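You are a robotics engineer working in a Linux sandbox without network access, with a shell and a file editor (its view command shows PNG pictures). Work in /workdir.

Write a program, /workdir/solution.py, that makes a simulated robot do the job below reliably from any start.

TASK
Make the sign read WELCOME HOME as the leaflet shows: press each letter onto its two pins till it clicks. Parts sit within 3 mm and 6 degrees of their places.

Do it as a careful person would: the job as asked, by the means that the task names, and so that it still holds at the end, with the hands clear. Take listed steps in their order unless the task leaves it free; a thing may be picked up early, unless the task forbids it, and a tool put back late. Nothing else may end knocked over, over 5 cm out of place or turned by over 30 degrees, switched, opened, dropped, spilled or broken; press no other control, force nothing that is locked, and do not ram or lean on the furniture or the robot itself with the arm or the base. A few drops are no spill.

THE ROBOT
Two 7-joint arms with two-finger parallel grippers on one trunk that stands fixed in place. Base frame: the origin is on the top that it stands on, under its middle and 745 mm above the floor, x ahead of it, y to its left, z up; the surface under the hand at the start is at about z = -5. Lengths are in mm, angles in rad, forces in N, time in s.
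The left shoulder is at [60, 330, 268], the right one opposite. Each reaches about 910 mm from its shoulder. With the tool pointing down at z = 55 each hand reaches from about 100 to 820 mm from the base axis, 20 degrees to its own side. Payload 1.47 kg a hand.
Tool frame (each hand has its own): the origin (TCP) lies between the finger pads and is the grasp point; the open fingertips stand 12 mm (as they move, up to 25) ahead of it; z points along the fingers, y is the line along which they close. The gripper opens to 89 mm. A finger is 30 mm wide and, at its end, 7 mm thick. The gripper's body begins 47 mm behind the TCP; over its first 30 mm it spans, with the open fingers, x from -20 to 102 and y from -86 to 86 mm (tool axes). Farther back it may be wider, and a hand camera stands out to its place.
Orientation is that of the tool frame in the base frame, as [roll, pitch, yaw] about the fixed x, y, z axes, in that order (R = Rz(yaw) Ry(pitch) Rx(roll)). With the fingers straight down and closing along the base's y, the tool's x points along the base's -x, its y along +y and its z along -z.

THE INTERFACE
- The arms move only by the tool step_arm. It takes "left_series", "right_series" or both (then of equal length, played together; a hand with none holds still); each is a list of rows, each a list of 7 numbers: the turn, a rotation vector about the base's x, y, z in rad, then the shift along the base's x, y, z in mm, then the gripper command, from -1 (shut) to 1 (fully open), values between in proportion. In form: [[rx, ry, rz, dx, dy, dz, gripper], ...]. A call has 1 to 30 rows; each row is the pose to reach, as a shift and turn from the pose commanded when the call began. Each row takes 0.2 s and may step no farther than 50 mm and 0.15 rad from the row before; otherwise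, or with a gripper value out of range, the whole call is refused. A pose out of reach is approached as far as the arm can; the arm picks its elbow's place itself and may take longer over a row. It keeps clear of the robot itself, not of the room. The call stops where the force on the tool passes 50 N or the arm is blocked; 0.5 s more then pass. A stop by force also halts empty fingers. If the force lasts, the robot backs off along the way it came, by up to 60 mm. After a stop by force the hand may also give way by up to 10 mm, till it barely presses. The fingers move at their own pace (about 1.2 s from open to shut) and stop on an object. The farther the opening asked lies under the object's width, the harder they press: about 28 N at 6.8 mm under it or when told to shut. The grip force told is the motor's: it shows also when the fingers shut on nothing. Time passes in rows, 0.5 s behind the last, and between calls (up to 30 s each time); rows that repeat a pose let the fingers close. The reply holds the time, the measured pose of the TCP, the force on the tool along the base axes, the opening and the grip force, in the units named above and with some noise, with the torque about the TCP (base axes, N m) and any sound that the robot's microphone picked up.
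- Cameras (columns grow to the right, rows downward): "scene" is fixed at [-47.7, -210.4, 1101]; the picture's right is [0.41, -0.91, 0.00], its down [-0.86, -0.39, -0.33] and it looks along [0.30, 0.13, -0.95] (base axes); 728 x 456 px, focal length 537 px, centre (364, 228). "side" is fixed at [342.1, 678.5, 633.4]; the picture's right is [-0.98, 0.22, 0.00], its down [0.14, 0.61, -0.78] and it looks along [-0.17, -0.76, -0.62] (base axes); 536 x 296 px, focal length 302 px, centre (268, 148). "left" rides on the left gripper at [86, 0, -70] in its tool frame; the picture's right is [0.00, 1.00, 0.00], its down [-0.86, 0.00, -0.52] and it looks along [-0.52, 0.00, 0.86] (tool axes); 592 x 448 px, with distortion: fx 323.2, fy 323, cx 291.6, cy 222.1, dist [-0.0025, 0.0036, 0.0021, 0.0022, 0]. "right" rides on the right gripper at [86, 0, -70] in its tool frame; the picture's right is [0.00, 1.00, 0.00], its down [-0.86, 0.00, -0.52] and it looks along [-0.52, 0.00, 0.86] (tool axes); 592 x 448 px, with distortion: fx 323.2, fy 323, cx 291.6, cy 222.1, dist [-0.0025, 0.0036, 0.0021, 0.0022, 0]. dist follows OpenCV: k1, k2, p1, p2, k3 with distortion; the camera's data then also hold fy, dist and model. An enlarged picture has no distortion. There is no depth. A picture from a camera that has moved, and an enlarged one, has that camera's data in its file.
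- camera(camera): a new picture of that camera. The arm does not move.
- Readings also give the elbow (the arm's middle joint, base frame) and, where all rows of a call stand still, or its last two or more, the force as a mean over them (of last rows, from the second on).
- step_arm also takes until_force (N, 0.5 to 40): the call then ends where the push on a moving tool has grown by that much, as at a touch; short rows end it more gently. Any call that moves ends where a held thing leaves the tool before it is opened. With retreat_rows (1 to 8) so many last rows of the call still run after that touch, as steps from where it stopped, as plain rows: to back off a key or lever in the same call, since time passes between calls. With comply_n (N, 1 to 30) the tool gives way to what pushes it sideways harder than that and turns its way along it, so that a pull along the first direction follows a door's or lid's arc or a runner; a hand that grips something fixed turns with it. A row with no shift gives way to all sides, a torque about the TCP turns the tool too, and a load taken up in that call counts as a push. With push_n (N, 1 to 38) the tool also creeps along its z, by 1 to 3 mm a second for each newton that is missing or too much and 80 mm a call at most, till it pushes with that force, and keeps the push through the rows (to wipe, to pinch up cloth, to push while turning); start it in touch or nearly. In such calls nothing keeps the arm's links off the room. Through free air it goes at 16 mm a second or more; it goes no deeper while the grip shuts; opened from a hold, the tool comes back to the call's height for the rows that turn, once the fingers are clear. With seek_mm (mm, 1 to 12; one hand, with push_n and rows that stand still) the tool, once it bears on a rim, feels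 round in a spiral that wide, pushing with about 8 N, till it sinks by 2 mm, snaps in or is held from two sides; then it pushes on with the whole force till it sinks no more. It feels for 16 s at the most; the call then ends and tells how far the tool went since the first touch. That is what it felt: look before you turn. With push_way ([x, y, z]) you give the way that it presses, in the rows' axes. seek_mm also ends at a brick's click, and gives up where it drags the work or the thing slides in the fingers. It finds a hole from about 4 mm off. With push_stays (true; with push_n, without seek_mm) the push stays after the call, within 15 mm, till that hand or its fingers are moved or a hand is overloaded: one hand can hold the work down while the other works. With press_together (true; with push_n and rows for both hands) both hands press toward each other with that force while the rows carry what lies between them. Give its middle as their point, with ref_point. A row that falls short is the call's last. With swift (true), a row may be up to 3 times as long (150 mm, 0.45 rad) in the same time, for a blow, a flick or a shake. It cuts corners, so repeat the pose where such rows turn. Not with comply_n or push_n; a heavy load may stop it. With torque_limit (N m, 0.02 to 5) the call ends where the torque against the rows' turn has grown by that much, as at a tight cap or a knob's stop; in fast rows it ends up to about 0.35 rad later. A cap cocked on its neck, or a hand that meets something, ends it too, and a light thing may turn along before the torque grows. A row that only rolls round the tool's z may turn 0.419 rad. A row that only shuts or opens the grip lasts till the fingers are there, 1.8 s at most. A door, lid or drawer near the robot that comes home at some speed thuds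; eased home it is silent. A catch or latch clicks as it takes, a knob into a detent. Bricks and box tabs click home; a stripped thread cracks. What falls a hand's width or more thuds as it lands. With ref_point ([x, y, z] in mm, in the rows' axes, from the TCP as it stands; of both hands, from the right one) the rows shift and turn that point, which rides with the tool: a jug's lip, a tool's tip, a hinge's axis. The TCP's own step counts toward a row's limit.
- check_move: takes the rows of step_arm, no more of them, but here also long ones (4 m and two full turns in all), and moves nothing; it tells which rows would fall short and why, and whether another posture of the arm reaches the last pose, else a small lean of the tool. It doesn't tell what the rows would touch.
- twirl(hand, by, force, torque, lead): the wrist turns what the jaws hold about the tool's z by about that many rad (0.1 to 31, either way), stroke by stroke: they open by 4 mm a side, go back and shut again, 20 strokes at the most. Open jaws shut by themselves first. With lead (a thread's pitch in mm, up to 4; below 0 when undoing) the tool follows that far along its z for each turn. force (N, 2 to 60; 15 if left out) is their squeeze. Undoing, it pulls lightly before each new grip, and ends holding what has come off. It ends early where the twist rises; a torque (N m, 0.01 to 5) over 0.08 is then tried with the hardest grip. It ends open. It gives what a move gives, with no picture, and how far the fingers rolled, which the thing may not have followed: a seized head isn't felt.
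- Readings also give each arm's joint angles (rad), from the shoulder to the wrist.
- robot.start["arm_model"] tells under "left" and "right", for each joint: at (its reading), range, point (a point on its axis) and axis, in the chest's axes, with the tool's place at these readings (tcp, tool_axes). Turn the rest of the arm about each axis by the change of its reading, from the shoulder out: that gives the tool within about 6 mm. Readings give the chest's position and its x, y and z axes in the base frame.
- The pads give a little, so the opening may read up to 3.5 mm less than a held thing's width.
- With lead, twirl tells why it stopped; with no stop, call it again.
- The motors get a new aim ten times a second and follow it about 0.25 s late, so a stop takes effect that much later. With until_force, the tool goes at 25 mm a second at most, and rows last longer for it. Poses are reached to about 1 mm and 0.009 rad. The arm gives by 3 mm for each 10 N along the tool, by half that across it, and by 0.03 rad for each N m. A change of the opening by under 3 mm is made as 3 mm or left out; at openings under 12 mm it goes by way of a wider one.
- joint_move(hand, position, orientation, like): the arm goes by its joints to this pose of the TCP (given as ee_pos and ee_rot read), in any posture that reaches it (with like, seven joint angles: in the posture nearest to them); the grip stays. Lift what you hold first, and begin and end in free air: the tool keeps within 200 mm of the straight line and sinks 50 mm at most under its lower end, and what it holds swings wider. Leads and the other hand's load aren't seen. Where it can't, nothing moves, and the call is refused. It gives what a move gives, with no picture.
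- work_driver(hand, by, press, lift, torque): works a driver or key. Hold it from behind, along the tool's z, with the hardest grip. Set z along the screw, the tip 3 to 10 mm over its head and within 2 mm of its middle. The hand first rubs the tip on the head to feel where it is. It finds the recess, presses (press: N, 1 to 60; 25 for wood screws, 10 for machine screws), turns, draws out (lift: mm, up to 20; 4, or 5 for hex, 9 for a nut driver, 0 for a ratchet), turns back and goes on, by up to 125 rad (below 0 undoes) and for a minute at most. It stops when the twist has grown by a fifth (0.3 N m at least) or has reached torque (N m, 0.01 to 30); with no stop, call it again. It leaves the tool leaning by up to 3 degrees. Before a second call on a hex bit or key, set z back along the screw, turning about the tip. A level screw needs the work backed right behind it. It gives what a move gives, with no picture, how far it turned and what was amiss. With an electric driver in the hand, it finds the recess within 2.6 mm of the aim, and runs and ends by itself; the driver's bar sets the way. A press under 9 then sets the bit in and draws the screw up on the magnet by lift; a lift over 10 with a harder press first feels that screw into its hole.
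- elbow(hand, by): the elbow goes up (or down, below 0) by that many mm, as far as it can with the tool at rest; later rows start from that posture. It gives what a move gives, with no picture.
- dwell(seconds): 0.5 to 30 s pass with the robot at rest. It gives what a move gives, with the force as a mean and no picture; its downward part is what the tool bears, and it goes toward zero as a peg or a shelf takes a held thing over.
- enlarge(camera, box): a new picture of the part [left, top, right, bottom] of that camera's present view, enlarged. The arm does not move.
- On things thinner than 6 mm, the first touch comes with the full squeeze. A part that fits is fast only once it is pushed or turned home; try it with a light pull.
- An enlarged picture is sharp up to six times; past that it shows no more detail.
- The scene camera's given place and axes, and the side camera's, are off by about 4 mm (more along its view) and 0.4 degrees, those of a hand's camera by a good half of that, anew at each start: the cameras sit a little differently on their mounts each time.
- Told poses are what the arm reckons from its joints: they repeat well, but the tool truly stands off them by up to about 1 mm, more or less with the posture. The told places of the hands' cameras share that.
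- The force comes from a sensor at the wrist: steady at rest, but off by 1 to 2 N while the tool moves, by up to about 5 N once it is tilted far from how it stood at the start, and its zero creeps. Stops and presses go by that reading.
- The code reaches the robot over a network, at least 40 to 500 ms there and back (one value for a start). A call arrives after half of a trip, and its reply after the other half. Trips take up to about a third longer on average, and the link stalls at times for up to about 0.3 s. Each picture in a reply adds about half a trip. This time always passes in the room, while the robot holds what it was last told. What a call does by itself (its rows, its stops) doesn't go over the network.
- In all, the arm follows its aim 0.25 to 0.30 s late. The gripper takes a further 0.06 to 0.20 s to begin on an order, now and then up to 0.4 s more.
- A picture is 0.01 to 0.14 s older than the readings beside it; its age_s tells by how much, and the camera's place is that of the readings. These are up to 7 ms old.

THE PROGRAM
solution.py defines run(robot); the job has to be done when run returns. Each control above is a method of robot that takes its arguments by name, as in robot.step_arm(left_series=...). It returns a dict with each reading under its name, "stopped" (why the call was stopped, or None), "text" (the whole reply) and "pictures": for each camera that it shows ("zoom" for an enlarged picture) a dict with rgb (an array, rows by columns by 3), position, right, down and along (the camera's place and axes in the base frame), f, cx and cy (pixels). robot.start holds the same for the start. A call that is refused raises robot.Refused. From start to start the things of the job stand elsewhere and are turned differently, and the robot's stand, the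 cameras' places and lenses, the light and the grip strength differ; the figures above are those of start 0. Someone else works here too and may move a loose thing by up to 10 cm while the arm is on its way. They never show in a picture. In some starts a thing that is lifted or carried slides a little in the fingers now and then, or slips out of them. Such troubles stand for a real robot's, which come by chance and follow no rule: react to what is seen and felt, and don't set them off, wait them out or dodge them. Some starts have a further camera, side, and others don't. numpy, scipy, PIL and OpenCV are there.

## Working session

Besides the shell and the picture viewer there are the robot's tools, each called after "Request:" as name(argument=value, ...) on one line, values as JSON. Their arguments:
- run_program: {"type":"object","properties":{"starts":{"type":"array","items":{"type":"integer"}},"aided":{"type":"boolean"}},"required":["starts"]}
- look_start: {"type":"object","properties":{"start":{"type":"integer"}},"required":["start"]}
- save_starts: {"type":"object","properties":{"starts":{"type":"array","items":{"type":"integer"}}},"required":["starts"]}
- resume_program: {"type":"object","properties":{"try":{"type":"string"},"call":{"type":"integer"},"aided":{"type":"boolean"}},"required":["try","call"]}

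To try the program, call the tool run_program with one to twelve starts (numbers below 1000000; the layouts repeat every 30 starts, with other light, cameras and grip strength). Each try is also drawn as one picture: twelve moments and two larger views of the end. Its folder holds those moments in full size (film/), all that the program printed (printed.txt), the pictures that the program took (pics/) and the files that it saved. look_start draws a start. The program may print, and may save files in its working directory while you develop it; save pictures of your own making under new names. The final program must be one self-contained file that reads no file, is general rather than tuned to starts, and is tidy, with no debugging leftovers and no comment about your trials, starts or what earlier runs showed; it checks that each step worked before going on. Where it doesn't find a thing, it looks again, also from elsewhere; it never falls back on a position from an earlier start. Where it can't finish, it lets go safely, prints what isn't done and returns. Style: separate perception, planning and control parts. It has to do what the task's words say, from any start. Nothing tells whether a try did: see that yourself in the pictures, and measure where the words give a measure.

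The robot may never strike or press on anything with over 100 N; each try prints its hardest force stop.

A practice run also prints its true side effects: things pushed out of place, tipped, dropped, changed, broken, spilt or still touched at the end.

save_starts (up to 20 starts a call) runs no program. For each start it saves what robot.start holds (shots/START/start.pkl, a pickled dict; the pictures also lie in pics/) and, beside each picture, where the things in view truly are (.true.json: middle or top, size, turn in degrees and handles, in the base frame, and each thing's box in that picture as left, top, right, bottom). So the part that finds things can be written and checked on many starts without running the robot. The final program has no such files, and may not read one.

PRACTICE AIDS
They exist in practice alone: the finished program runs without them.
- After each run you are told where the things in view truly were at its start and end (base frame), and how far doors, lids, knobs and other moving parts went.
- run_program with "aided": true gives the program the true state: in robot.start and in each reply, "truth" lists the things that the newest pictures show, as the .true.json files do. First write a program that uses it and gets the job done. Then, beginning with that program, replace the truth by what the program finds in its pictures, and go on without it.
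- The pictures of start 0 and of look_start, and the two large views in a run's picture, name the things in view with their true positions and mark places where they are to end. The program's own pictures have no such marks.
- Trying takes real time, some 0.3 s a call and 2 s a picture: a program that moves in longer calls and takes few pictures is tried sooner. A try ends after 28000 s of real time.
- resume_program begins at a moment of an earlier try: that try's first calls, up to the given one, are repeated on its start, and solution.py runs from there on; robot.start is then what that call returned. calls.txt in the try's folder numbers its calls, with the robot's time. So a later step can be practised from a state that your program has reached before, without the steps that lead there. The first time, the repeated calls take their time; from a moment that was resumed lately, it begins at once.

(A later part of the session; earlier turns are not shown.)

```bash
cd /workdir && cat src/20_view.py src/21_scene.py src/22_pins.py
```

```text
# ======================================================================================
# Perception
# ======================================================================================

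BALL = np.concatenate([at_height(circle(np.cos(a), 12), np.sin(a)) for a in np.linspace(-1.3, 1.3, 7)])
WARMTH, COOLNESS, PALENESS = (1, 0, -1), (-1, 0, 1), (-1, 0, 2)
OPPONENTS = np.float32([(5, 5, 5), (15, 0, -15)]).T


class View:
    """A picture with its camera. The camera's frame has x to the right and z along the view."""

    def __init__(self, picture, spheres=(), correction=None):
        self.rgb = np.asarray(picture["rgb"], np.float32)
        axes = np.column_stack([picture["right"], picture["down"], picture["along"]])
        self.pose = make_pose(Rotation.from_matrix(axes).as_matrix(), picture["position"])
        if correction is not None:
            self.pose = self.pose @ correction
        self.eye = self.pose[:3, 3]
        self.focal = float(picture["f"])
        self.centre = np.array([picture["cx"], picture["cy"]], float) - 0.5
        self.size = np.array(self.rgb.shape[1::-1])
        if "dist" in picture:
            lens, plain = (np.array([[self.focal, 0, self.centre[0]], [0, fy, self.centre[1]], [0, 0, 1]])
                           for fy in (picture["fy"], self.focal))
            self.rgb = cv2.undistort(self.rgb, lens, np.array(picture["dist"], float), None, plain)
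        self.light = cv2.GaussianBlur(self.rgb, (0, 0), 0.7).min(2)
        self.colour = np.sqrt(cv2.GaussianBlur(self.rgb, (0, 0), 0.7)) @ OPPONENTS
        self.hidden = np.zeros(self.rgb.shape[:2], np.uint8)
        for sphere in spheres:
            if (sphere[:3] - self.eye) @ self.pose[:3, 2] > sphere[3] + 15:
                self.hide(sphere[:3] + BALL * (sphere[3] + 0.006 * np.linalg.norm(sphere[:3] - self.eye)))

    def hide(self, corners):
        """Marks what lies behind a convex body as unseen."""
        cv2.fillConvexPoly(self.hidden, cv2.convexHull(self.project(corners).round().astype(np.int32)), 1)

    def shows(self, points, border=2.0):
        pixels = self.project(points)
        return self.holds(pixels, border) & (sample(self.hidden, pixels) == 0)

    def tone(self, weights):
        """A weighted sum of the channels' logarithms; NaN where the view is hidden."""
        tone = np.log(cv2.GaussianBlur(self.rgb, (0, 0), 0.8) + 6) @ np.float32(weights)
        return np.where(self.hidden > 0, np.nan, tone)

    def project(self, points):
        local = (np.asarray(points, float) - self.eye) @ self.pose[:3, :3]
        pixels = self.centre + self.focal * local[..., :2] / np.maximum(local[..., 2:], 1.0)
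        return np.where(local[..., 2:] > 1.0, np.clip(pixels, -2e4, 2e4), -2e4)

    def scale(self, point):
        """Pixels to the millimetre at a point."""
        return self.focal / max(1.0, (point - self.eye) @ self.pose[:3, 2])

    def on_plane(self, pixels, z):
        rays = at_height((np.asarray(pixels, float) - self.centre) / self.focal, 1.0) @ self.pose[:3, :3].T
        return self.eye + rays * (z - self.eye[2]) / np.minimum(rays[..., 2:], -1e-3)

    def holds(self, pixels, border=2.0):
        return ((pixels >= border) & (pixels <= self.size - 1 - border)).all(-1)


def sample(image, pixels):
    return ndimage.map_coordinates(image, [pixels[..., 1], pixels[..., 0]], order=1, mode="nearest")


def find_edges(image, pixels, normals, reach):
    """Offset and steepness of the edge near each pixel, along its normal.

    In a grey picture an edge is a fall in brightness, in a coloured one any change.
    """
    steps = np.arange(-np.ceil(reach) - 1, np.ceil(reach) + 1.1, 0.5)
    lines = pixels[:, None] + steps[None, :, None] * normals[:, None]
    profiles = np.array([sample(channel, lines) for channel in np.atleast_3d(image).transpose(2, 0, 1)])
    falls = ndimage.gaussian_filter1d(profiles, 1.2, order=1, mode="nearest") * -2
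    fall = falls[0] if len(falls) == 1 else np.linalg.norm(falls, axis=0)
    peaks = (fall[:, 1:-1] >= fall[:, :-2]) & (fall[:, 1:-1] > fall[:, 2:])
    merit = peaks * fall[:, 1:-1] * np.exp(-(steps[1:-1] / reach) ** 2)
    rows, best = np.arange(len(pixels)), merit.argmax(1) + 1
    before, at, after = (fall[rows, best + k] for k in (-1, 0, 1))
    fraction = np.clip(0.5 * (after - before) / np.maximum(2 * at - before - after, 1e-6), -1, 1)
    return steps[best] + 0.5 * fraction, np.where(merit.max(1) > 0, at, 0.0)


def moved(pose, change):
    """A pose turned about its own origin and shifted, both in base axes."""
    return make_pose(Rotation.from_rotvec(change[3:6]).as_matrix() @ pose[:3, :3], pose[:3, 3] + change[:3])


def fit_edges(view, image, pose, edges, spread, reaches):
    """Fits a body's pose to edges in a picture.

    edges(pose) gives the points, tangents and outward directions of the edges that show from
    there. spread is how far each of the pose's six figures is expected to be off. Returns the
    pose and the share of the edges that the picture bears out.
    """
    start, change, support = pose, np.zeros(7), 0.0
    stiffness = np.diag(1.0 / np.r_[spread, 0.3] ** 2)
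    for reach in reaches:
        points, tangents, outward = edges(pose)
        pixels = view.project(apply(pose, points))
        along = view.project(apply(pose, points + 0.1 * tangents)) - pixels
        normals = along[:, ::-1] * (1, -1) / np.maximum(np.linalg.norm(along, axis=1, keepdims=True), 1e-9)
        away = view.project(apply(pose, points + 0.1 * outward)) - pixels
        normals *= np.sign((normals * away).sum(1, keepdims=True))
        offsets, steepness = find_edges(image, pixels, normals, reach)
        shown = view.shows(apply(pose, points))
        steepness *= shown
        clear = np.clip(steepness / max(4.0, 0.5 * np.percentile(steepness, 75)), 0, 1)
        slopes = np.ones((len(points), 7))
        for k, step in enumerate(np.eye(6) * 1e-3):
            slopes[:, k] = ((view.project(apply(moved(pose, step), points)) - pixels) * normals).sum(1) * 1e3
        step = np.zeros(7)
        for width in (1.0, 0.5, 0.25, 0.25):
            miss = offsets - change[6] - slopes @ step
            weights = clear ** 2 / (1 + (miss / (width * reach)) ** 2) ** 2 / (0.3 * reach) ** 2
            step = np.linalg.solve(slopes.T * weights @ slopes + stiffness,
                                   slopes.T * weights @ (offsets - change[6]) - stiffness @ change)
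        change += step
        pose = moved(start, change)
        tolerance = 0.6 + 0.15 * view.scale(pose[:3, 3])
        support = np.sum((np.abs(miss) < tolerance) & (clear > 0.25)) / (0.6 * shown.sum() + 0.4 * len(shown))
    return pose, support


def fit_letter(view, shape, pose, spread, fingers=(), any_edge=False):
    """Refines a letter's pose that is right to about 3 mm.

    Between fingers, its face is no brighter than its sides, so its lower edges count on the near side.
    With any_edge it may stand against brighter things, but the pose has to be right to about 1 mm.
    """
    points, normals = shape.rims(1.0)
    on_hole = np.linalg.norm(points[:, None, :2] - shape.holes, axis=2).min(1) < HOLE_RADIUS + 0.1

    def edges(now):
        eye = apply(inverse(now), view.eye)
        facing = np.where(on_hole, 0.0, ((eye - points) * normals).sum(1) / abs(eye[2]))
        rim, usable = points, (facing < 0.02) | (facing > 0.15)
        if fingers:
            rim = points - np.outer(facing > 0.15, (0, 0, LETTER_THICKNESS))
            rays = rim + np.linspace(0, 1, 7)[:, None, None] * (eye - rim) * LETTER_THICKNESS / abs(eye[2])
            usable &= (facing < 0.02) | ~shape.covers(rays[1:]).any(0)
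            for finger in fingers:
                usable &= distance_to(finger, apply(now, rays)).min(0) > 1.2
        return rim[usable], np.cross((0, 0, 1), normals[usable]), normals[usable]

    scale = view.scale(pose[:3, 3])
    reaches = [max(2.0, scale * mm) for mm in (3, 2.1, 1.2, 0.7, 0.5)[2 * any_edge:]]
    return fit_edges(view, view.colour if any_edge else view.light, pose, edges, spread, reaches)


def contrast(views, tones, inner, outer, places, full):
    """For each (x, y, yaw), how well the inner points outdo the outer ones in tone.

    A pair counts as 1 at most, which it reaches where the tones differ by `full` in each view.
    """
    scores = np.zeros(len(places))
    for yaw in np.unique(places[:, 2]):
        chosen = places[:, 2] == yaw
        points = at_height(places[chosen, :2])[:, None] + np.r_[inner, outer] @ rot_z(yaw).T
        total = seen = 0.0
        for view, tone in zip(views, tones):
            pixels = np.clip(view.project(points) + 1.5, 0, view.size + 1).astype(int)
            values = tone[pixels[..., 1], pixels[..., 0]]
            gain = np.clip((values[:, :len(inner)] - values[:, len(inner):]) / full, -1, 1)
            total, seen = total + np.nan_to_num(gain), seen + np.isfinite(gain)
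        scores[chosen] = (total / (seen + 0.5)).mean(1)
    return scores


def find_rectangle(views, weights, full, plane, half, places, step, finest=3.0):
    """The pose, near one of the given (x, y, yaw), at which a rectangle in `plane` stands out best."""
    tones = [np.pad(view.tone(weights), 1, constant_values=np.nan) for view in views]
    points, normals = edge_samples(rectangle(*half), sum(half) / 20)
    nearby = grid(*[np.arange(-2, 3)] * 3) * (0.5, 0.5, 0.5 / max(half))
    while True:
        gap = max(0.75 * step, 1.3 * finest)
        inner, outer = (apply(plane, at_height(points + side * gap * normals)) for side in (-1, 1))
        scores = contrast(views, tones, inner, outer, places, full)
        if step < finest:
            x, y, yaw = places[scores.argmax()]
            return shift(x, y, 0, yaw), float(scores.max())
        best = places[np.argsort(-scores)[:12]]
        places, step = np.unique((best[:, None] + step * nearby).reshape(-1, 3).round(6), axis=0), step / 2


def places_about(pose, xs, ys, degrees):
    spots = apply(pose, at_height(grid(xs, ys)))[:, :2]
    return np.concatenate([at_height(spots, yaw_of(pose) + yaw) for yaw in np.radians(degrees)])


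def find_leaflet(views, level, near=None):
    """The leaflet's pose and how well it shows, from the outline of its pale sheet."""
    if near is None:
        places = places_about(np.eye(4), range(300, 821, 24), range(-520, 521, 24), range(-150, -29, 6))
    else:
        places = places_about(near, range(-16, 17, 8), range(-16, 17, 8), (-2, 0, 2))
    steps = (24, 3.0) if near is None else (8, 1.1)
    half = (LEAFLET_HALF[0], LEAFLET_LENGTH / 2)
    pose, score = find_rectangle(views, PALENESS, 0.7, shift(z=level) @ SHEET, half, places, *steps)
    return shift(z=level) @ pose, score


def find_table(views, leaflet):
    """The pose of the table, at whose back the leaflet stands, from the outline of its top."""
    places = places_about(leaflet, range(-384, 385, 24), range(-300, -150, 24), range(-10, 11, 2))
    pose, score = find_rectangle(views, WARMTH, 0.15, shift(z=leaflet[2, 3]), TABLE_HALF, places, 24)
    return shift(z=leaflet[2, 3]) @ pose, score


def find_board(views, table):
    """The board's pose but for half a turn, from the outline of its teal face."""
    places = places_about(table, range(-420, 421, 24), range(-320, 321, 24), range(-90, 90, 6))
    level = table[2, 3] + BOARD_THICKNESS
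    half = np.subtract(BOARD_HALF, BORDER_WIDTH)
    pose, score = find_rectangle(views, COOLNESS, 0.9, shift(z=level + 1), half, places, 24)
    return shift(z=level) @ pose, score


def finger_edges(opening):
    """Points, tangents and directions toward the dark side of the fingers' outlines."""
    tip, pad = finger_reach(opening), opening / 2
    rows = [((x, pad, tip), (1, 0, 0), (0, 1, -1)) for x in np.arange(-11, 12)]
    rows += [((14.9, pad + y, tip), (0, 1, 0), (-1, 0, -1)) for y in np.arange(3.5, 5.9, 0.3)]
    rows += [((14.9, pad + 7.3, tip - z), (0, 0, 1), (-1, -1, 0)) for z in np.arange(3, 13)]
    rows += [((-15.07, pad, tip - z), (0, 0, 1), (1, 1, 0)) for z in np.arange(4, 28, 1.5)]
    return np.concatenate([rows, np.array(rows) * (1, -1, 1)]).transpose(1, 0, 2)


def mount_correction(picture, tool, opening):
    """How a hand camera truly sits on its mount, going by its view of its own fingers."""
    view, edges = View(picture), finger_edges(opening)
    grey = cv2.GaussianBlur(view.rgb.mean(2), (0, 0), 0.7)
    seen, support = fit_edges(view, grey, tool, lambda _: edges, (3, 3, 3, 0.004, 0.004, 0.004),
                              (20, 12, 8, 4, 2, 2))
    return inverse(view.pose) @ tool @ inverse(seen) @ view.pose, support


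def pin_outline(view, foot):
    """Middle and area, in pixels, of the outline of a pin that stands at a point."""
    moments = cv2.moments(cv2.convexHull(view.project(foot + PIN_HULL).astype(np.float32)))
    area = max(moments["m00"], 1e-6)
    return np.array([moments["m10"], moments["m01"]]) / area, area


def find_pins(view, level):
    """The feet of the pins that stand free against the teal face, which is taken to lie at `level`."""
    nearest = view.scale(view.on_plane((view.size[0] / 2, 0), level))
    width = 2 * int(7 * max(nearest, view.scale(view.on_plane(view.size / 2, level)))) + 3
    smooth = cv2.GaussianBlur(view.rgb, (0, 0), max(0.6, 0.015 * width))
    ground, blue = cv2.medianBlur(smooth.astype(np.uint8), width).astype(np.float32), np.float32([-0.3, 0, 1])
    lack = 1 - np.minimum(smooth, ground + np.float32([255, 255, 8])) @ blue / np.maximum(ground @ blue, 4)
    teal = (smooth[..., 2] > 1.15 * smooth[..., 0]) & (smooth[..., 1] > 1.15 * smooth[..., 0])
    count, labels, stats, _ = cv2.connectedComponentsWithStats((lack > 0.35).astype(np.uint8))
    margin, feet = max(2, width // 10), []
    for k in range(1, count):
        left, top, wide, high, area = stats[k]
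        if area < 6 or not view.holds(np.array([(left, top), (left + wide, top + high)]), margin).all():
            continue
        part = np.s_[top - margin:top + high + margin, left - margin:left + wide + margin]
        away = ndimage.distance_transform_edt(labels[part] != k)
        ring = (away > margin - 1) & (away <= margin)
        if teal[part][ring].mean() < 0.85:
            continue
        floor, peak = np.median(lack[part][ring]), np.percentile(lack[part][away == 0], 70)
        weights = np.clip(((lack[part] - floor) / max(peak - floor, 0.1) - 0.3) / 0.4, 0, 1) * (away < margin)
        if weights.sum() < 4:
            continue
        middle = np.array(ndimage.center_of_mass(weights))[::-1] + (left - margin, top - margin)
        foot = view.on_plane(middle, level + PIN_HEIGHT / 2) - (0, 0, PIN_HEIGHT / 2)
        expected, expected_area = pin_outline(view, foot)
        if 0.6 < weights.sum() / (expected_area + 8) < 1.6:
            feet.append(view.on_plane(2 * middle - expected, level + PIN_HEIGHT / 2) - (0, 0, PIN_HEIGHT / 2))
    return np.array(feet).reshape(-1, 3)


def match_pins(view, feet, board, pins, turns, within):
    """The board's pose that puts most pins on the feet seen, and how many those are.

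    The search covers the given turns and a shift of up to `within` where the feet stand.
    """
    best = (0, 0.0, board)
    for yaw in turns:
        turned = board @ shift(yaw=yaw)
        offsets = feet[:, None, :2] - apply(turned, pins)[:, :2]
        trials = offsets[np.linalg.norm(offsets, axis=2) < within]
        misses = np.linalg.norm(offsets - trials[:, None, None], axis=3).min(2, initial=99.0)
        for trial, miss in zip(trials, misses):
            merit = np.maximum(1 - (miss / 8) ** 2, 0).sum() - 0.001 * np.linalg.norm(trial)
            if merit > best[1]:
                best = (int((miss < 6).sum()), merit, shift(*trial) @ turned)
    return best[2], best[0]


def fit_pins(view, feet, board, pins, weights, spread):
    """Refines the board's place, height and turn; `spread` is how far the last two may be off.

    Returns the pose and, for each pin, how far the nearest foot stands from it.
    """
    def pose(change):
        return shift(*change[:3]) @ board @ shift(yaw=change[3])

    def offsets(change):
        raised = view.eye + (feet - view.eye) * (view.eye[2] - board[2, 3] - change[2]) / (view.eye[2] - feet[:, 2:])
        away = (raised - apply(pose(change), pins)[:, None])[..., :2]
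        return away[np.arange(len(pins)), np.linalg.norm(away, axis=2).argmin(1)]

    change = np.zeros(4)
    for limit in (8.0, 3.0):
        trust = (weights * (np.linalg.norm(offsets(change), axis=1) < limit))[:, None] / 0.2
        change = optimize.least_squares(lambda c: np.r_[(offsets(c) * trust).ravel(), c / (50, 50, *spread)],
                                        change, loss="soft_l1", x_scale=(1, 1, 1, 0.01)).x
    return pose(change), np.linalg.norm(offsets(change), axis=1)
```

```bash
cd /workdir && cat src/23_letters.py src/24_world.py; cat dev/extra.py dev/ed.py dev/lib.py dev/show.py dev/e6.py
```

```text
CELL, WINDOW = 2.0, 41


def edge_templates(kinds, ray):
    """For each (shape, pose), the inward normals of its outline as seen along a ray, on a coarse level grid."""
    templates = np.zeros((len(kinds), WINDOW, WINDOW, 2), np.float32)
    for template, (shape, pose) in zip(templates, kinds):
        points, normals = shape.rims(1.0, holes=False)
        flatten = pose[:2, :2] - np.outer(ray[:2], pose[2, :2]) / ray[2]
        cells = np.clip(np.round(points[:, :2] @ flatten.T / CELL).astype(int) + WINDOW // 2, 0, WINDOW - 1)
        inward = -normals[:, :2] @ np.linalg.pinv(flatten)
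        np.add.at(template, tuple(cells.T), inward / np.linalg.norm(inward, axis=1, keepdims=True) / len(points))
    return kinds, templates.transpose(0, 3, 1, 2).reshape(len(kinds), -1)


def turns_of(shape):
    return [shift(yaw=yaw) for yaw in np.radians(np.arange(0, 360 / len(shape.fits), 6))]


FLAT_TEMPLATES = edge_templates([(shape, pose) for shape in SHAPES.values() for pose in turns_of(shape)], (0, 0, 1))
TILTS = [turn(vector) for vector in at_height(np.r_[[(0, 0)], circle(0.3, 6), circle(0.55, 10)])]


def letter_candidates(view, plane, half, kinds, templates, keep=3, least=0.45):
    """Spots in a level rectangle that look like letters, each with its likeliest shapes and poses."""
    xs, ys = (np.arange(-h - CELL * (WINDOW // 2), h + CELL * (WINDOW // 2), CELL) for h in half)
    points = apply(plane, at_height(grid(xs, ys))).reshape(len(xs), len(ys), 3)
    pixels = view.project(points).astype(np.float32)
    blur = np.clip(0.6 * view.scale(view.on_plane(view.size / 2, plane[2, 3])), 0.4, 4.0)
    white = np.log(cv2.GaussianBlur(view.rgb, (0, 0), blur).min(2) + 10)
    white = cv2.remap(white, pixels, None, cv2.INTER_LINEAR, borderMode=cv2.BORDER_REPLICATE)
    shown = cv2.remap(1 - view.hidden, pixels, None, cv2.INTER_NEAREST)
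    strokes = (cv2.morphologyEx(white, cv2.MORPH_TOPHAT, np.ones((17, 17), np.uint8)) > 0.3) * shown
    crowded = cv2.blur(strokes.astype(np.float32), (25, 25)) > 0.22
    slopes = np.array(np.gradient(cv2.GaussianBlur(white, (0, 0), 0.6)))
    slopes *= shown / np.sqrt((slopes ** 2).sum(0) + 0.05 ** 2)
    windows = np.lib.stride_tricks.sliding_window_view(slopes, (2, WINDOW, WINDOW))[0]
    cells = np.argwhere(crowded[WINDOW // 2:-(WINDOW // 2), WINDOW // 2:-(WINDOW // 2)])
    scores = np.zeros((len(cells), len(templates)), np.float32)
    for first in range(0, len(cells), 1000):
        part = cells[first:first + 1000]
        scores[first:first + 1000] = windows[part[:, 0], part[:, 1]].reshape(len(part), -1) @ templates.T
    spots, peaks, candidates = points[tuple((cells + WINDOW // 2).T)], scores.max(1), []
    while peaks.max(initial=0) > least and len(candidates) < 40:
        near = np.linalg.norm(spots - spots[peaks.argmax()], axis=1) < 14
        peaks[near] = 0
        guesses = []
        for k in np.argsort(-scores[near].max(0))[:14 * keep]:
            shape, pose = kinds[k]
            pose = shift(*spots[near][scores[near, k].argmax()], yaw_of(plane)) @ pose
            if len(guesses) < keep and all(
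                    shape is not other or angle_between(shape.nearest_fit(pose, taken), taken) > 0.3
                    for other, taken in guesses):
                guesses.append((shape, pose))
        candidates.append(guesses)
    return candidates


@dataclass(eq=False)
class Letter:
    shape: Shape
    pose: np.ndarray
    support: float = 1.0
    detail: float = 0.0


def find_letters(view, plane, half):
    """The letters whose upper faces lie in a level rectangle."""
    found = []
    for guesses in letter_candidates(view, plane, half, *FLAT_TEMPLATES):
        if any(apart(guesses[0][1], other.pose) < 30 and other.support > 0.9 for other in found):
            continue
        fits = [Letter(shape, *fit_letter(view, shape, pose, (6, 6, 2, 0.01, 0.01, 0.1)), view.scale(pose[:3, 3]))
                for shape, pose in guesses]
        found.append(max(fits, key=lambda letter: letter.support))
    return distinct(letter for letter in found if letter.support > 0.78)


def fit_freely(view, shape, pose):
    """A letter near a pose, at whatever height and tilt."""
    for _ in range(2):
        pose, support = fit_letter(view, shape, pose, (12, 12, 12, 0.15, 0.15, 0.15))
    return Letter(shape, pose, support, view.scale(pose[:3, 3]))


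def find_fallen_letters(view, shape, spots):
    """The letters of one shape that lie or lean within 40 mm of the given spots."""
    kinds, found = [(shape, tilt @ pose) for tilt in TILTS for pose in turns_of(shape)], []
    for spot in spots[view.shows(spots)]:
        for guesses in letter_candidates(view, shift(*spot), (42, 42), *edge_templates(kinds, spot - view.eye), 5, 0.5):
            found += [fit_freely(view, *guess) for guess in guesses]
    return distinct(letter for letter in found if letter.support > 0.7)


def distinct(letters):
    """Of letters seen in one place, the one that the picture bears out best."""
    kept = []
    for letter in sorted(letters, key=lambda letter: -letter.support):
        if all(apart(letter.pose, other.pose) > 30 for other in kept):
            kept.append(letter)
    return kept


def find_held_letter(view, shape, tool, opening, expected):
    """The pose of the letter in the fingers, which may have slid or swung from where it is expected."""
    fingers = [box(tool @ shift(0, side * (opening / 2 + 4), finger_reach(opening) - 25), (15, 4, 25))
               for side in (-1, 1)]
    slides = sorted(grid((0, -5, 5, -10, 10), (0, 4, -4, 8), (0, -0.25, 0.25)), key=lambda s: np.abs(s) @ (1, 0.8, 20))
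    best = (expected, 0.0)
    for x, z, swing in slides:
        guess = moved(expected, np.r_[tool[:3, :3] @ (x, 0, z), swing * tool[:3, 1]])
        for any_edge in (False, False, True):
            guess, support = fit_letter(view, shape, guess, (4, 4, 4, 0.07, 0.07, 0.05), fingers, any_edge)
        best = max(best, (guess, support), key=lambda fit: fit[1])
        if best[1] > 0.88:
            break
    return best


class World:
    """What is known of the things on the table."""

    def __init__(self, table, leaflet, board):
        self.table, self.leaflet, self.board = table, leaflet, board
        self.loose = []
        self.filled = []
        self.cells = apply(table, at_height(grid(*[np.arange(30 - h, h - 20, 30) for h in TABLE_HALF])))
        self.cells += (0, 0, LETTER_THICKNESS)
        feet = np.array([(0, 0, 0)] + [SHOULDER * MIRROR[hand] * (1, 1, 0) for hand in HANDS])
        self.cells = self.cells[(distance_to(self.leaflet_body(), self.cells) > 20)
                                & (np.linalg.norm(self.cells[:, None] - feet, axis=2).min(1) > 80)]
        self.unseen = np.ones(len(self.cells), bool)

    def set_board(self, board):
        """Takes a new pose of the board, which also tells how high the table is."""
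        self.board = board
        self.table[2, 3] = self.leaflet[2, 3] = board[2, 3] - BOARD_THICKNESS

    def seat(self, slot):
        return self.board @ slot.pose

    def loose_of(self, shape):
        return [letter for letter in self.loose if letter.shape is shape]

    def free_pins(self):
        return np.array([slot.pins for slot in SLOTS if slot not in self.filled]).reshape(-1, 3)

    def leaflet_body(self):
        half_x, half_y = LEAFLET_HALF
        return solid(self.leaflet, [(1, 0, 0, half_x), (-1, 0, 0, half_x), (0, 1, 0, half_y),
                                    (0, 0, 1, LEAFLET_CORNERS[:, 2].max() + 2),
                                    (*SHEET[:3, 2], SHEET[:3, 2] @ SHEET[:3, 3])])

    def walls(self):
        return [solid(self.table, [(-x, -y, 0, -np.abs((x, y)) @ TABLE_HALF - gap)])
                for (x, y), gap in WALL_GAPS.items()]

    def low_things(self, without=None):
        """The solids that stand on the table: plates, the board with its border, and letters."""
        half_x, half_y = BOARD_HALF
        rim = BORDER_WIDTH / 2
        things = [box(shift(*(SHOULDER * MIRROR[hand])[:2], -PLATE_HALF[2]), PLATE_HALF) for hand in HANDS]
        things.append(box(self.board @ shift(z=-BOARD_THICKNESS), (half_x, half_y, BOARD_THICKNESS)))
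        for side in (-1, 1):
            things.append(box(self.board @ shift(x=side * (half_x - rim)), (rim, half_y, BORDER_HEIGHT)))
            things.append(box(self.board @ shift(y=side * (half_y - rim)), (half_x, rim, BORDER_HEIGHT)))
        things += [slot.shape.body(self.seat(slot)) for slot in self.filled if slot is not without]
        return things + [letter.shape.body(letter.pose) for letter in self.loose if letter is not without]

    def on_board(self, pose):
        return (np.abs((inverse(self.board) @ pose)[:2, 3]) < BOARD_HALF).all()

    def on_table(self, pose):
        """Whether a letter in this pose lies flat on the bare table."""
        height = pose[2, 3] - self.table[2, 3]
        return tilt_of(pose) < 0.1 and height < LETTER_THICKNESS + 8 and not self.on_board(pose)

    def take_in(self, view, fallen=()):
        """Brings the loose letters, and what is still unseen, up to date with a picture."""
        flat = find_letters(view, self.table @ shift(z=LETTER_THICKNESS), TABLE_HALF)
        raised = [fit_freely(view, known.shape, known.pose) for known in self.loose if not self.on_table(known.pose)]
        seen = distinct([letter for letter in flat if not self.on_board(letter.pose)]
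                        + [letter for letter in [*raised, *fallen] if letter.support > 0.7 and letter.detail > 1.0
                           and not self.on_table(letter.pose) and not self.is_mounted(letter)])
        for k, letter in enumerate(seen):
            for known in self.loose:
                if (known.shape is letter.shape and known.detail > 1.3 * letter.detail
                        and apart(known.pose, letter.pose) < 6 / letter.detail
                        and angle_between(known.shape.nearest_fit(letter.pose, known.pose), known.pose) < 0.1):
                    seen[k] = known
        self.loose = seen + [known for known in self.loose
                             if all(apart(known.pose, letter.pose) > 30 for letter in seen)
                             and not in_plain_view(view, known.pose[None, :3, 3], 38)[0]]
        self.unseen &= ~in_plain_view(view, self.cells, 30)

    def is_mounted(self, letter):
        return any(slot.shape is letter.shape and apart(letter.pose, self.seat(slot)) < 8 for slot in self.filled)


def in_plain_view(view, spots, radius):
    rays = view.eye - spots
    steep = rays[:, 2] > 0.6 * np.linalg.norm(rays, axis=1)
    return steep & view.shows(spots[:, None] + at_height(np.r_[circle(radius), circle(radius / 2)])).all(1)


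class Eyes:
    """Takes pictures, and keeps the world up to date with them."""

    AIMING_BOX = [20, 0, 572, 418]

    def __init__(self, robot, arms):
        self.robot, self.arms = robot, arms
        pictures = robot.start["pictures"]
        self.corrections = {hand: mount_correction(pictures[hand], arms.tool(hand), arms.opening(hand))[0]
                            for hand in HANDS}
        views = {camera: self.view_of(camera, picture) for camera, picture in pictures.items()}
        self.hand_views = [self.view_of(hand, pictures[hand]) for hand in HANDS]
        leaflet, leaflet_score = find_leaflet(views.values(), TABLE_LEVEL)
        for view in views.values():
            view.hide(apply(leaflet, LEAFLET_CORNERS * 1.04))
        table, _ = find_table(views.values(), leaflet)
        board, board_score = find_board(views.values(), table)
        if min(leaflet_score, board_score) < 0.15:
            raise Trouble("the cameras show no board or no leaflet")
        self.world = World(table, leaflet, board)
        for camera in ("scene",) + HANDS:
            self.world.take_in(views[camera])

    def view_of(self, camera, picture):
        return View(picture, robot_spheres(self.arms.reading), self.corrections.get(camera))

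    def picture(self, camera):
        return self.robot.camera(camera=camera)["pictures"][camera]

    def view(self, camera):
        view = self.view_of(camera, self.picture(camera))
        view.hide(apply(self.world.leaflet, LEAFLET_CORNERS * 1.01))
        return view

    def look(self, camera):
        self.world.take_in(self.view(camera))

    def look_for_fallen(self, hand, shape, spot):
        view = self.view(hand)
        spots = at_height(spot[:2] + grid(*[(-80, 0, 80)] * 2), self.world.table[2, 3] + 2 * LETTER_THICKNESS)
        fallen = find_fallen_letters(view, shape, spots)
        print('  fallen', [(l.pose[:3, 3], round(tilt_of(l.pose), 2), round(l.support, 2)) for l in fallen])  #DBG
        self.world.take_in(view, fallen)

    def close_up(self, hand):
        """The fingers, what they hold and what lies before them."""
        self.arms.rest()
        picture = self.robot.enlarge(camera=hand, box=self.AIMING_BOX)["pictures"]["zoom"]
        return View(picture, correction=self.corrections[hand])

    def spot_board(self):
        """Finds about where the board lies now."""
        board, score = find_board([self.view("scene")], self.world.table)
        if score > 0.15:
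            self.world.set_board(min(board, board @ shift(yaw=np.pi), key=lambda way: angle_between(way, self.world.board)))

    def locate_board(self, hand, ways_round):
        """Finds the board's exact pose, and which way round it lies, from its pins."""
        picture, world = self.picture(hand), self.world
        view, pins = self.view_of(hand, picture), world.free_pins()
        self.hand_views.append(self.view_of(hand, picture))
        feet = find_pins(view, world.board[2, 3])
        turns = grid(ways_round, np.radians(np.arange(-6, 6.1, 1.5))).sum(1)
        board, count = match_pins(view, feet, world.board, pins, turns, 30)
        print('locate', len(feet), count)  #DBG
        if count < max(2, 0.55 * len(pins)):
            return False
        world.set_board(fit_pins(view, feet, board, pins, np.ones(len(pins)), (5.0, 0.1))[0])
        view.hide(apply(world.leaflet, LEAFLET_CORNERS * 1.04))
        world.take_in(view)
        return True

    def locate_leaflet(self):
        leaflet, score = find_leaflet(self.hand_views, self.world.table[2, 3], self.world.leaflet)
        if score > 0.12:
            self.world.leaflet = leaflet

    def locate_seat(self, view, slot):
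        """Where a slot's letter has to go, as this very picture shows its two pins."""
        world = self.world
        pins, feet = world.free_pins(), find_pins(view, world.board[2, 3])
        own = np.linalg.norm(pins[:, None] - slot.pins, axis=2).min(1) < 0.1
        board, count = match_pins(view, feet, world.board, pins, [0.0], 10)
        if count < max(2, len(feet) - 1):
            return None
        board, misses = fit_pins(view, feet, board, pins, np.where(own, 0.8, 0.4), (0.7, 0.008))
        print('  seat', len(feet), count, 'miss', misses[own], 'moved', (board @ slot.pose - world.seat(slot))[:3, 3], round(np.degrees(yaw_of(board) - yaw_of(world.board)), 2))  #DBG
        if misses[own].max() > 0.8 and (misses < 1.2).sum() < 4:
            return None
        world.set_board(board)
        return world.seat(slot)

    def shows_mounted(self, view, slot):
        seat = self.world.seat(slot)
        pose, support = fit_letter(view, slot.shape, seat, (3, 3, 3, 0.02, 0.02, 0.05))
        print('  mounted', slot.shape.name, round(support, 2), (pose - seat)[:3, 3], round(angle_between(pose, seat), 3))  #DBG
        return support > 0.7 and np.linalg.norm((pose - seat)[:3, 3]) < 6 and angle_between(pose, seat) < 0.06


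import pickle as _pk, os as _os, builtins as _b, time as _t
np.set_printoptions(precision=2,suppress=True,linewidth=200)
ALWAYS_PRESS=True
_log=open('log.txt','w');_t0=_t.time()
def print(*a):
    _b.print(*a,file=_log,flush=True)
    s=' '.join(map(str,a))
    if not s.startswith((' ','SLOT','board','locate')) or any(k in s for k in ('STOP','REFUSED','NO CLICK')): _b.print(s[:170])
def _dump(job):
    w,a=job.world,job.arms;l=a.load
    st=dict(t=a.reading['time_s'],w={k:getattr(w,k) for k in ('table','leaflet','board')},unseen=np.packbits(w.unseen),
        loose=[(x.shape.name,x.pose,x.support,x.detail) for x in w.loose],filled=[SLOTS.index(s) for s in w.filled],clicked=[SLOTS.index(s) for s in job.clicked],
        asked=dict(a.asked),load=l and (l.shape.name,l.hand,l.shape.grips.index(l.grip),l.tool,l.cost,l.play),q={h:a.joints(h) for h in HANDS},sounds=a.sounds)
    with open('states.pkl','ab') as f: _pk.dump(st,f)
def _restore(job,folder,t):
    with open(folder+'/states.pkl','rb') as f:
        try:
            while True:
                s=_pk.load(f)
                if s['t']<=t+.01: st=s
        except EOFError: pass
    w,a=job.world,job.arms
    for k,v in st['w'].items(): setattr(w,k,v)
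    w.unseen=np.unpackbits(st['unseen'])[:len(w.cells)]>0
    w.loose=[Letter(SHAPES[n],*r) for n,*r in st['loose']];w.filled=[SLOTS[i] for i in st['filled']];job.clicked={SLOTS[i] for i in st['clicked']}
    a.asked=st['asked'];l=st['load'];a.sounds=st['sounds']
    a.load=l and Hold(SHAPES[l[0]],l[1],SHAPES[l[0]].grips[l[2]],*l[3:])
    return st
_init,_call=Job.__init__,Arms.call
def _init2(self,robot): _init(self,robot);self.arms.job=self
def _call2(self,*a,**k): _dump(self.job);return _call(self,*a,**k)
Job.__init__,Arms.call=_init2,_call2
def resumed(robot,name):
    robot.start=_pk.load(open(f'/workdir/runs/{name}/start.pkl','rb'));_pk.dump(robot.start,open('start.pkl','wb'))
    r=robot.dwell(seconds=.5)
    job=Job(robot);job.arms.reading=r
    _restore(job,f'/workdir/runs/{name}',r['time_s']-.5);return job
_run=run
def run(robot):
    if robot.start.get('time_s',1)==0:
        _pk.dump(robot.start,open('start.pkl','wb'));_run(robot)
    else:
        job=resumed(robot,open('/workdir/dev/resume.txt').read().strip());job.work();job.put_away()
    print('real',round(_t.time()-_t0),'cpu',round(_t.process_time()))
def sub(path,a,b,cnt=1):
    path='/workdir/src/'+path;s=open(path).read()
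    assert s.count(a)>=1,(path,a[:60])
    open(path,'w').write(s.replace(a,b) if cnt==0 else s.replace(a,b,cnt))
def between(path,a,b,new):
    path='/workdir/src/'+path;s=open(path).read();i=s.index(a);j=s.index(b,i) if b else len(s)
    open(path,'w').write(s[:i]+new+s[j:])
import pickle,glob,json,time,sys,os
exec(compile(''.join(open(f).read() for f in sorted(glob.glob('/workdir/src/*.py'))),'/workdir/dev/all.py','exec'))
open('/workdir/dev/all.py','w').write(''.join(open(f).read() for f in sorted(glob.glob('/workdir/src/*.py'))))
np.set_printoptions(precision=2,suppress=True,linewidth=200)
def start(s): return pickle.load(open(f'/workdir/shots/{s}/start.pkl','rb'))
def truth(s):
    th={}
    for f in glob.glob(f'/workdir/shots/{s}/pics/*.true.json'):
        for t in json.load(open(f))['things']: th[(t['name'],tuple(t['centre']))]=t
    o={'letters':[]}
    for t in th.values():
        x,y,_=t['centre'];z=t['foot_top_z'][0];a=np.radians(t['yaw'])
        if 'letter' in t['name']: o['letters'].append((t['name'][7].upper(),shift(x,y,z+16,a)))
        elif 'board' in t['name']: o['board']=shift(x,y,z+16,a)
        else: o['leaflet']=shift(x,y,z,a)
    return o
def mont(ims,nc,path='/workdir/dev/m.png',sc=1):
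    H=max(i.shape[0] for i in ims);W=max(i.shape[1] for i in ims);nr=(len(ims)+nc-1)//nc
    o=np.zeros((nr*H,nc*W,3),np.uint8)
    for k,i in enumerate(ims): o[k//nc*H:k//nc*H+i.shape[0],k%nc*W:k%nc*W+i.shape[1]]=i if i.ndim==3 else i[...,None]
    cv2.imwrite(path,cv2.resize(o,None,fx=sc,fy=sc,interpolation=cv2.INTER_AREA))
def bgr(v): return np.ascontiguousarray(v.rgb[...,::-1].astype(np.uint8))
def poly(im,v,P,c=(0,0,255)): cv2.polylines(im,[np.round(v.project(P)*16).astype(np.int32)],True,c,1,cv2.LINE_AA,4)
def toolp(d,h): return make_pose(Rotation.from_euler('xyz',d[h+'_ee_rot']).as_matrix(),d[h+'_ee_pos'])
def err(a,b,m=360): return np.r_[a[:2,3]-b[:2,3],(np.degrees(yaw_of(a)-yaw_of(b))+m/2)%m-m/2]
def views(d):
    S=robot_spheres(d)
    return {c:View(p,S,mount_correction(p,toolp(d,c),88.9)[0] if c in HANDS else None) for c,p in d['pictures'].items()}
def draw(im,v,sh,F,c=(0,0,255)):
    poly(im,v,apply(F,at_height(sh.outline)),c)
    for h in sh.holes: poly(im,v,apply(F,at_height(circle(2.5)+h)),c)
def pic(path):
    p=json.load(open(path+'.json'));p['rgb']=cv2.imread(path+'.png')[...,::-1].copy();return p
def states(run):
    o=[]
    with open(f'/workdir/runs/{run}/states.pkl','rb') as f:
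        try:
            while True: o.append(pickle.load(f))
        except EOFError: pass
    return o
def shots(run):
    """(time, call number, path) of every picture that the program took"""
    calls=[l.split() for l in open(f'/workdir/runs/{run}/calls.txt')]
    calls=[(float(c[1]),int(c[0])) for c in calls if c[3] in('camera','enlarge')]
    files=sorted((f[:-4] for f in glob.glob(f'/workdir/runs/{run}/pics/*.png') if '/000_' not in f),key=lambda f:int(os.path.basename(f).split('_')[0]))
    return [(t,n,f) for (t,n),f in zip(calls[-len(files):],files)]
_corr={}
def corr(run,h):
    if (run,h) not in _corr:
        d=pickle.load(open(f'/workdir/runs/{run}/start.pkl','rb'));_corr[run,h]=mount_correction(d['pictures'][h],toolp(d,h),88.9)[0]
    return _corr[run,h]
def cam_tool(p): return View(p).pose@inverse(CAMERA_MOUNT)
def held_cases(run):
    S=states(run)
    for t,n,f in shots(run):
        if f.endswith('zoom'):
            k=max(i for i,s in enumerate(S) if s['t']<t);l0,l1=S[k-1]['load'],S[k]['load']
            if l0: yield t,n,f,l0,l1,S[k]
def world_of(st):
    w=World(st['w']['table'],st['w']['leaflet'],st['w']['board']);w.loose=[Letter(SHAPES[n],*r) for n,*r in st['loose']];w.filled=[SLOTS[i] for i in st['filled']]
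    u=np.unpackbits(st['unseen'])[:len(w.cells)]>0
    w.unseen=u if len(u)==len(w.cells) else np.zeros(len(w.cells),bool)
    return w
from lib import *
# show.py run:time[:n] ...  pictures nearest to those times, with the world's letters drawn in
ims=[]
for a in sys.argv[1:]:
    run,t0=a.split(':');S=states(run)
    for t0 in t0.split(','):
        t,n,f=min(shots(run),key=lambda s:abs(s[0]-float(t0)));cam=f.split('_')[-1]
        st=[s for s in S if s['t']<t][-1];h=cam if cam in HANDS else st['load'][1] if cam=='zoom' and st['load'] else None
        v=View(pic(f),correction=corr(run,h) if h else None);im=bgr(v);w=world_of(st)
        for l in w.loose: draw(im,v,l.shape,l.pose)
        for s in w.filled: draw(im,v,s.shape,w.seat(s),(0,255,0))
        cv2.putText(im,f'{run} {t} call {n}',(5,14),0,.45,(0,0,255),1);ims.append(im);print(t,n,f)
mont(ims,min(3,len(ims)))
def run(robot):
    job=resumed(robot,RUN);arms=job.arms;hand=arms.load.hand;slot=SLOTS[len(job.world.filled)]
    seat=job.eyes.locate_seat(job.measure_load(),slot)
    tool=slot.shape.nearest_fit(seat,arms.load_pose())@arms.load.tool
    arms.glide(hand,shift(z=23)@tool)
    rng=np.random.default_rng(1)
    def rows(pts,**o): return arms.call(robot.step_arm,**{hand+'_series':[[0,0,float(y),float(a),float(b),float(z),-1] for a,b,z,y in pts]},**o)
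    def star(A,yaw,n=6,rep=2,z=0):
        return [(A*np.cos(2.62*k),A*np.sin(2.62*k),z*(k+1)/n,yaw*np.sin(1.6*k)) for k in range(n) for _ in range(rep)]+[(0,0,z,0)]
    S={'seek1':lambda:arms.seek(hand,5,1.5),'star1.5':lambda:rows(star(1.5,.01),push_n=4),'star2.2':lambda:rows(star(2.2,.01),push_n=3)}
    off=lambda:(inverse(tool)@arms.tool(hand))[:3,3]
    for k in range(N):
      a=rng.uniform(0,6.3);d=np.r_[np.array([np.cos(a),np.sin(a)])*rng.uniform(.6,1.1),0,rng.uniform(-.007,.007)]
      for name,f in S.items():
        arms.glide(hand,shift(z=13.5)@tool@shift(*d),.8)
        arms.feel_toward(hand,shift(z=-10.5)@arms.tool(hand),4,2);o0=off();t0=_t.time();n=0
        while off()[2]<-5 and n<2: f();n+=1
        o1=off();print(name,d[:2],o0,n,o1,np.degrees(turn_between(tool,arms.tool(hand))).round(1),arms.reading[hand+'_wrist_force'],round(_t.time()-t0))
        if o1[2]>-5: tool=tool@shift(*o1[:2])
        arms.step(hand,[0,0,0,0,0,13.5+o1[2]],3)
```

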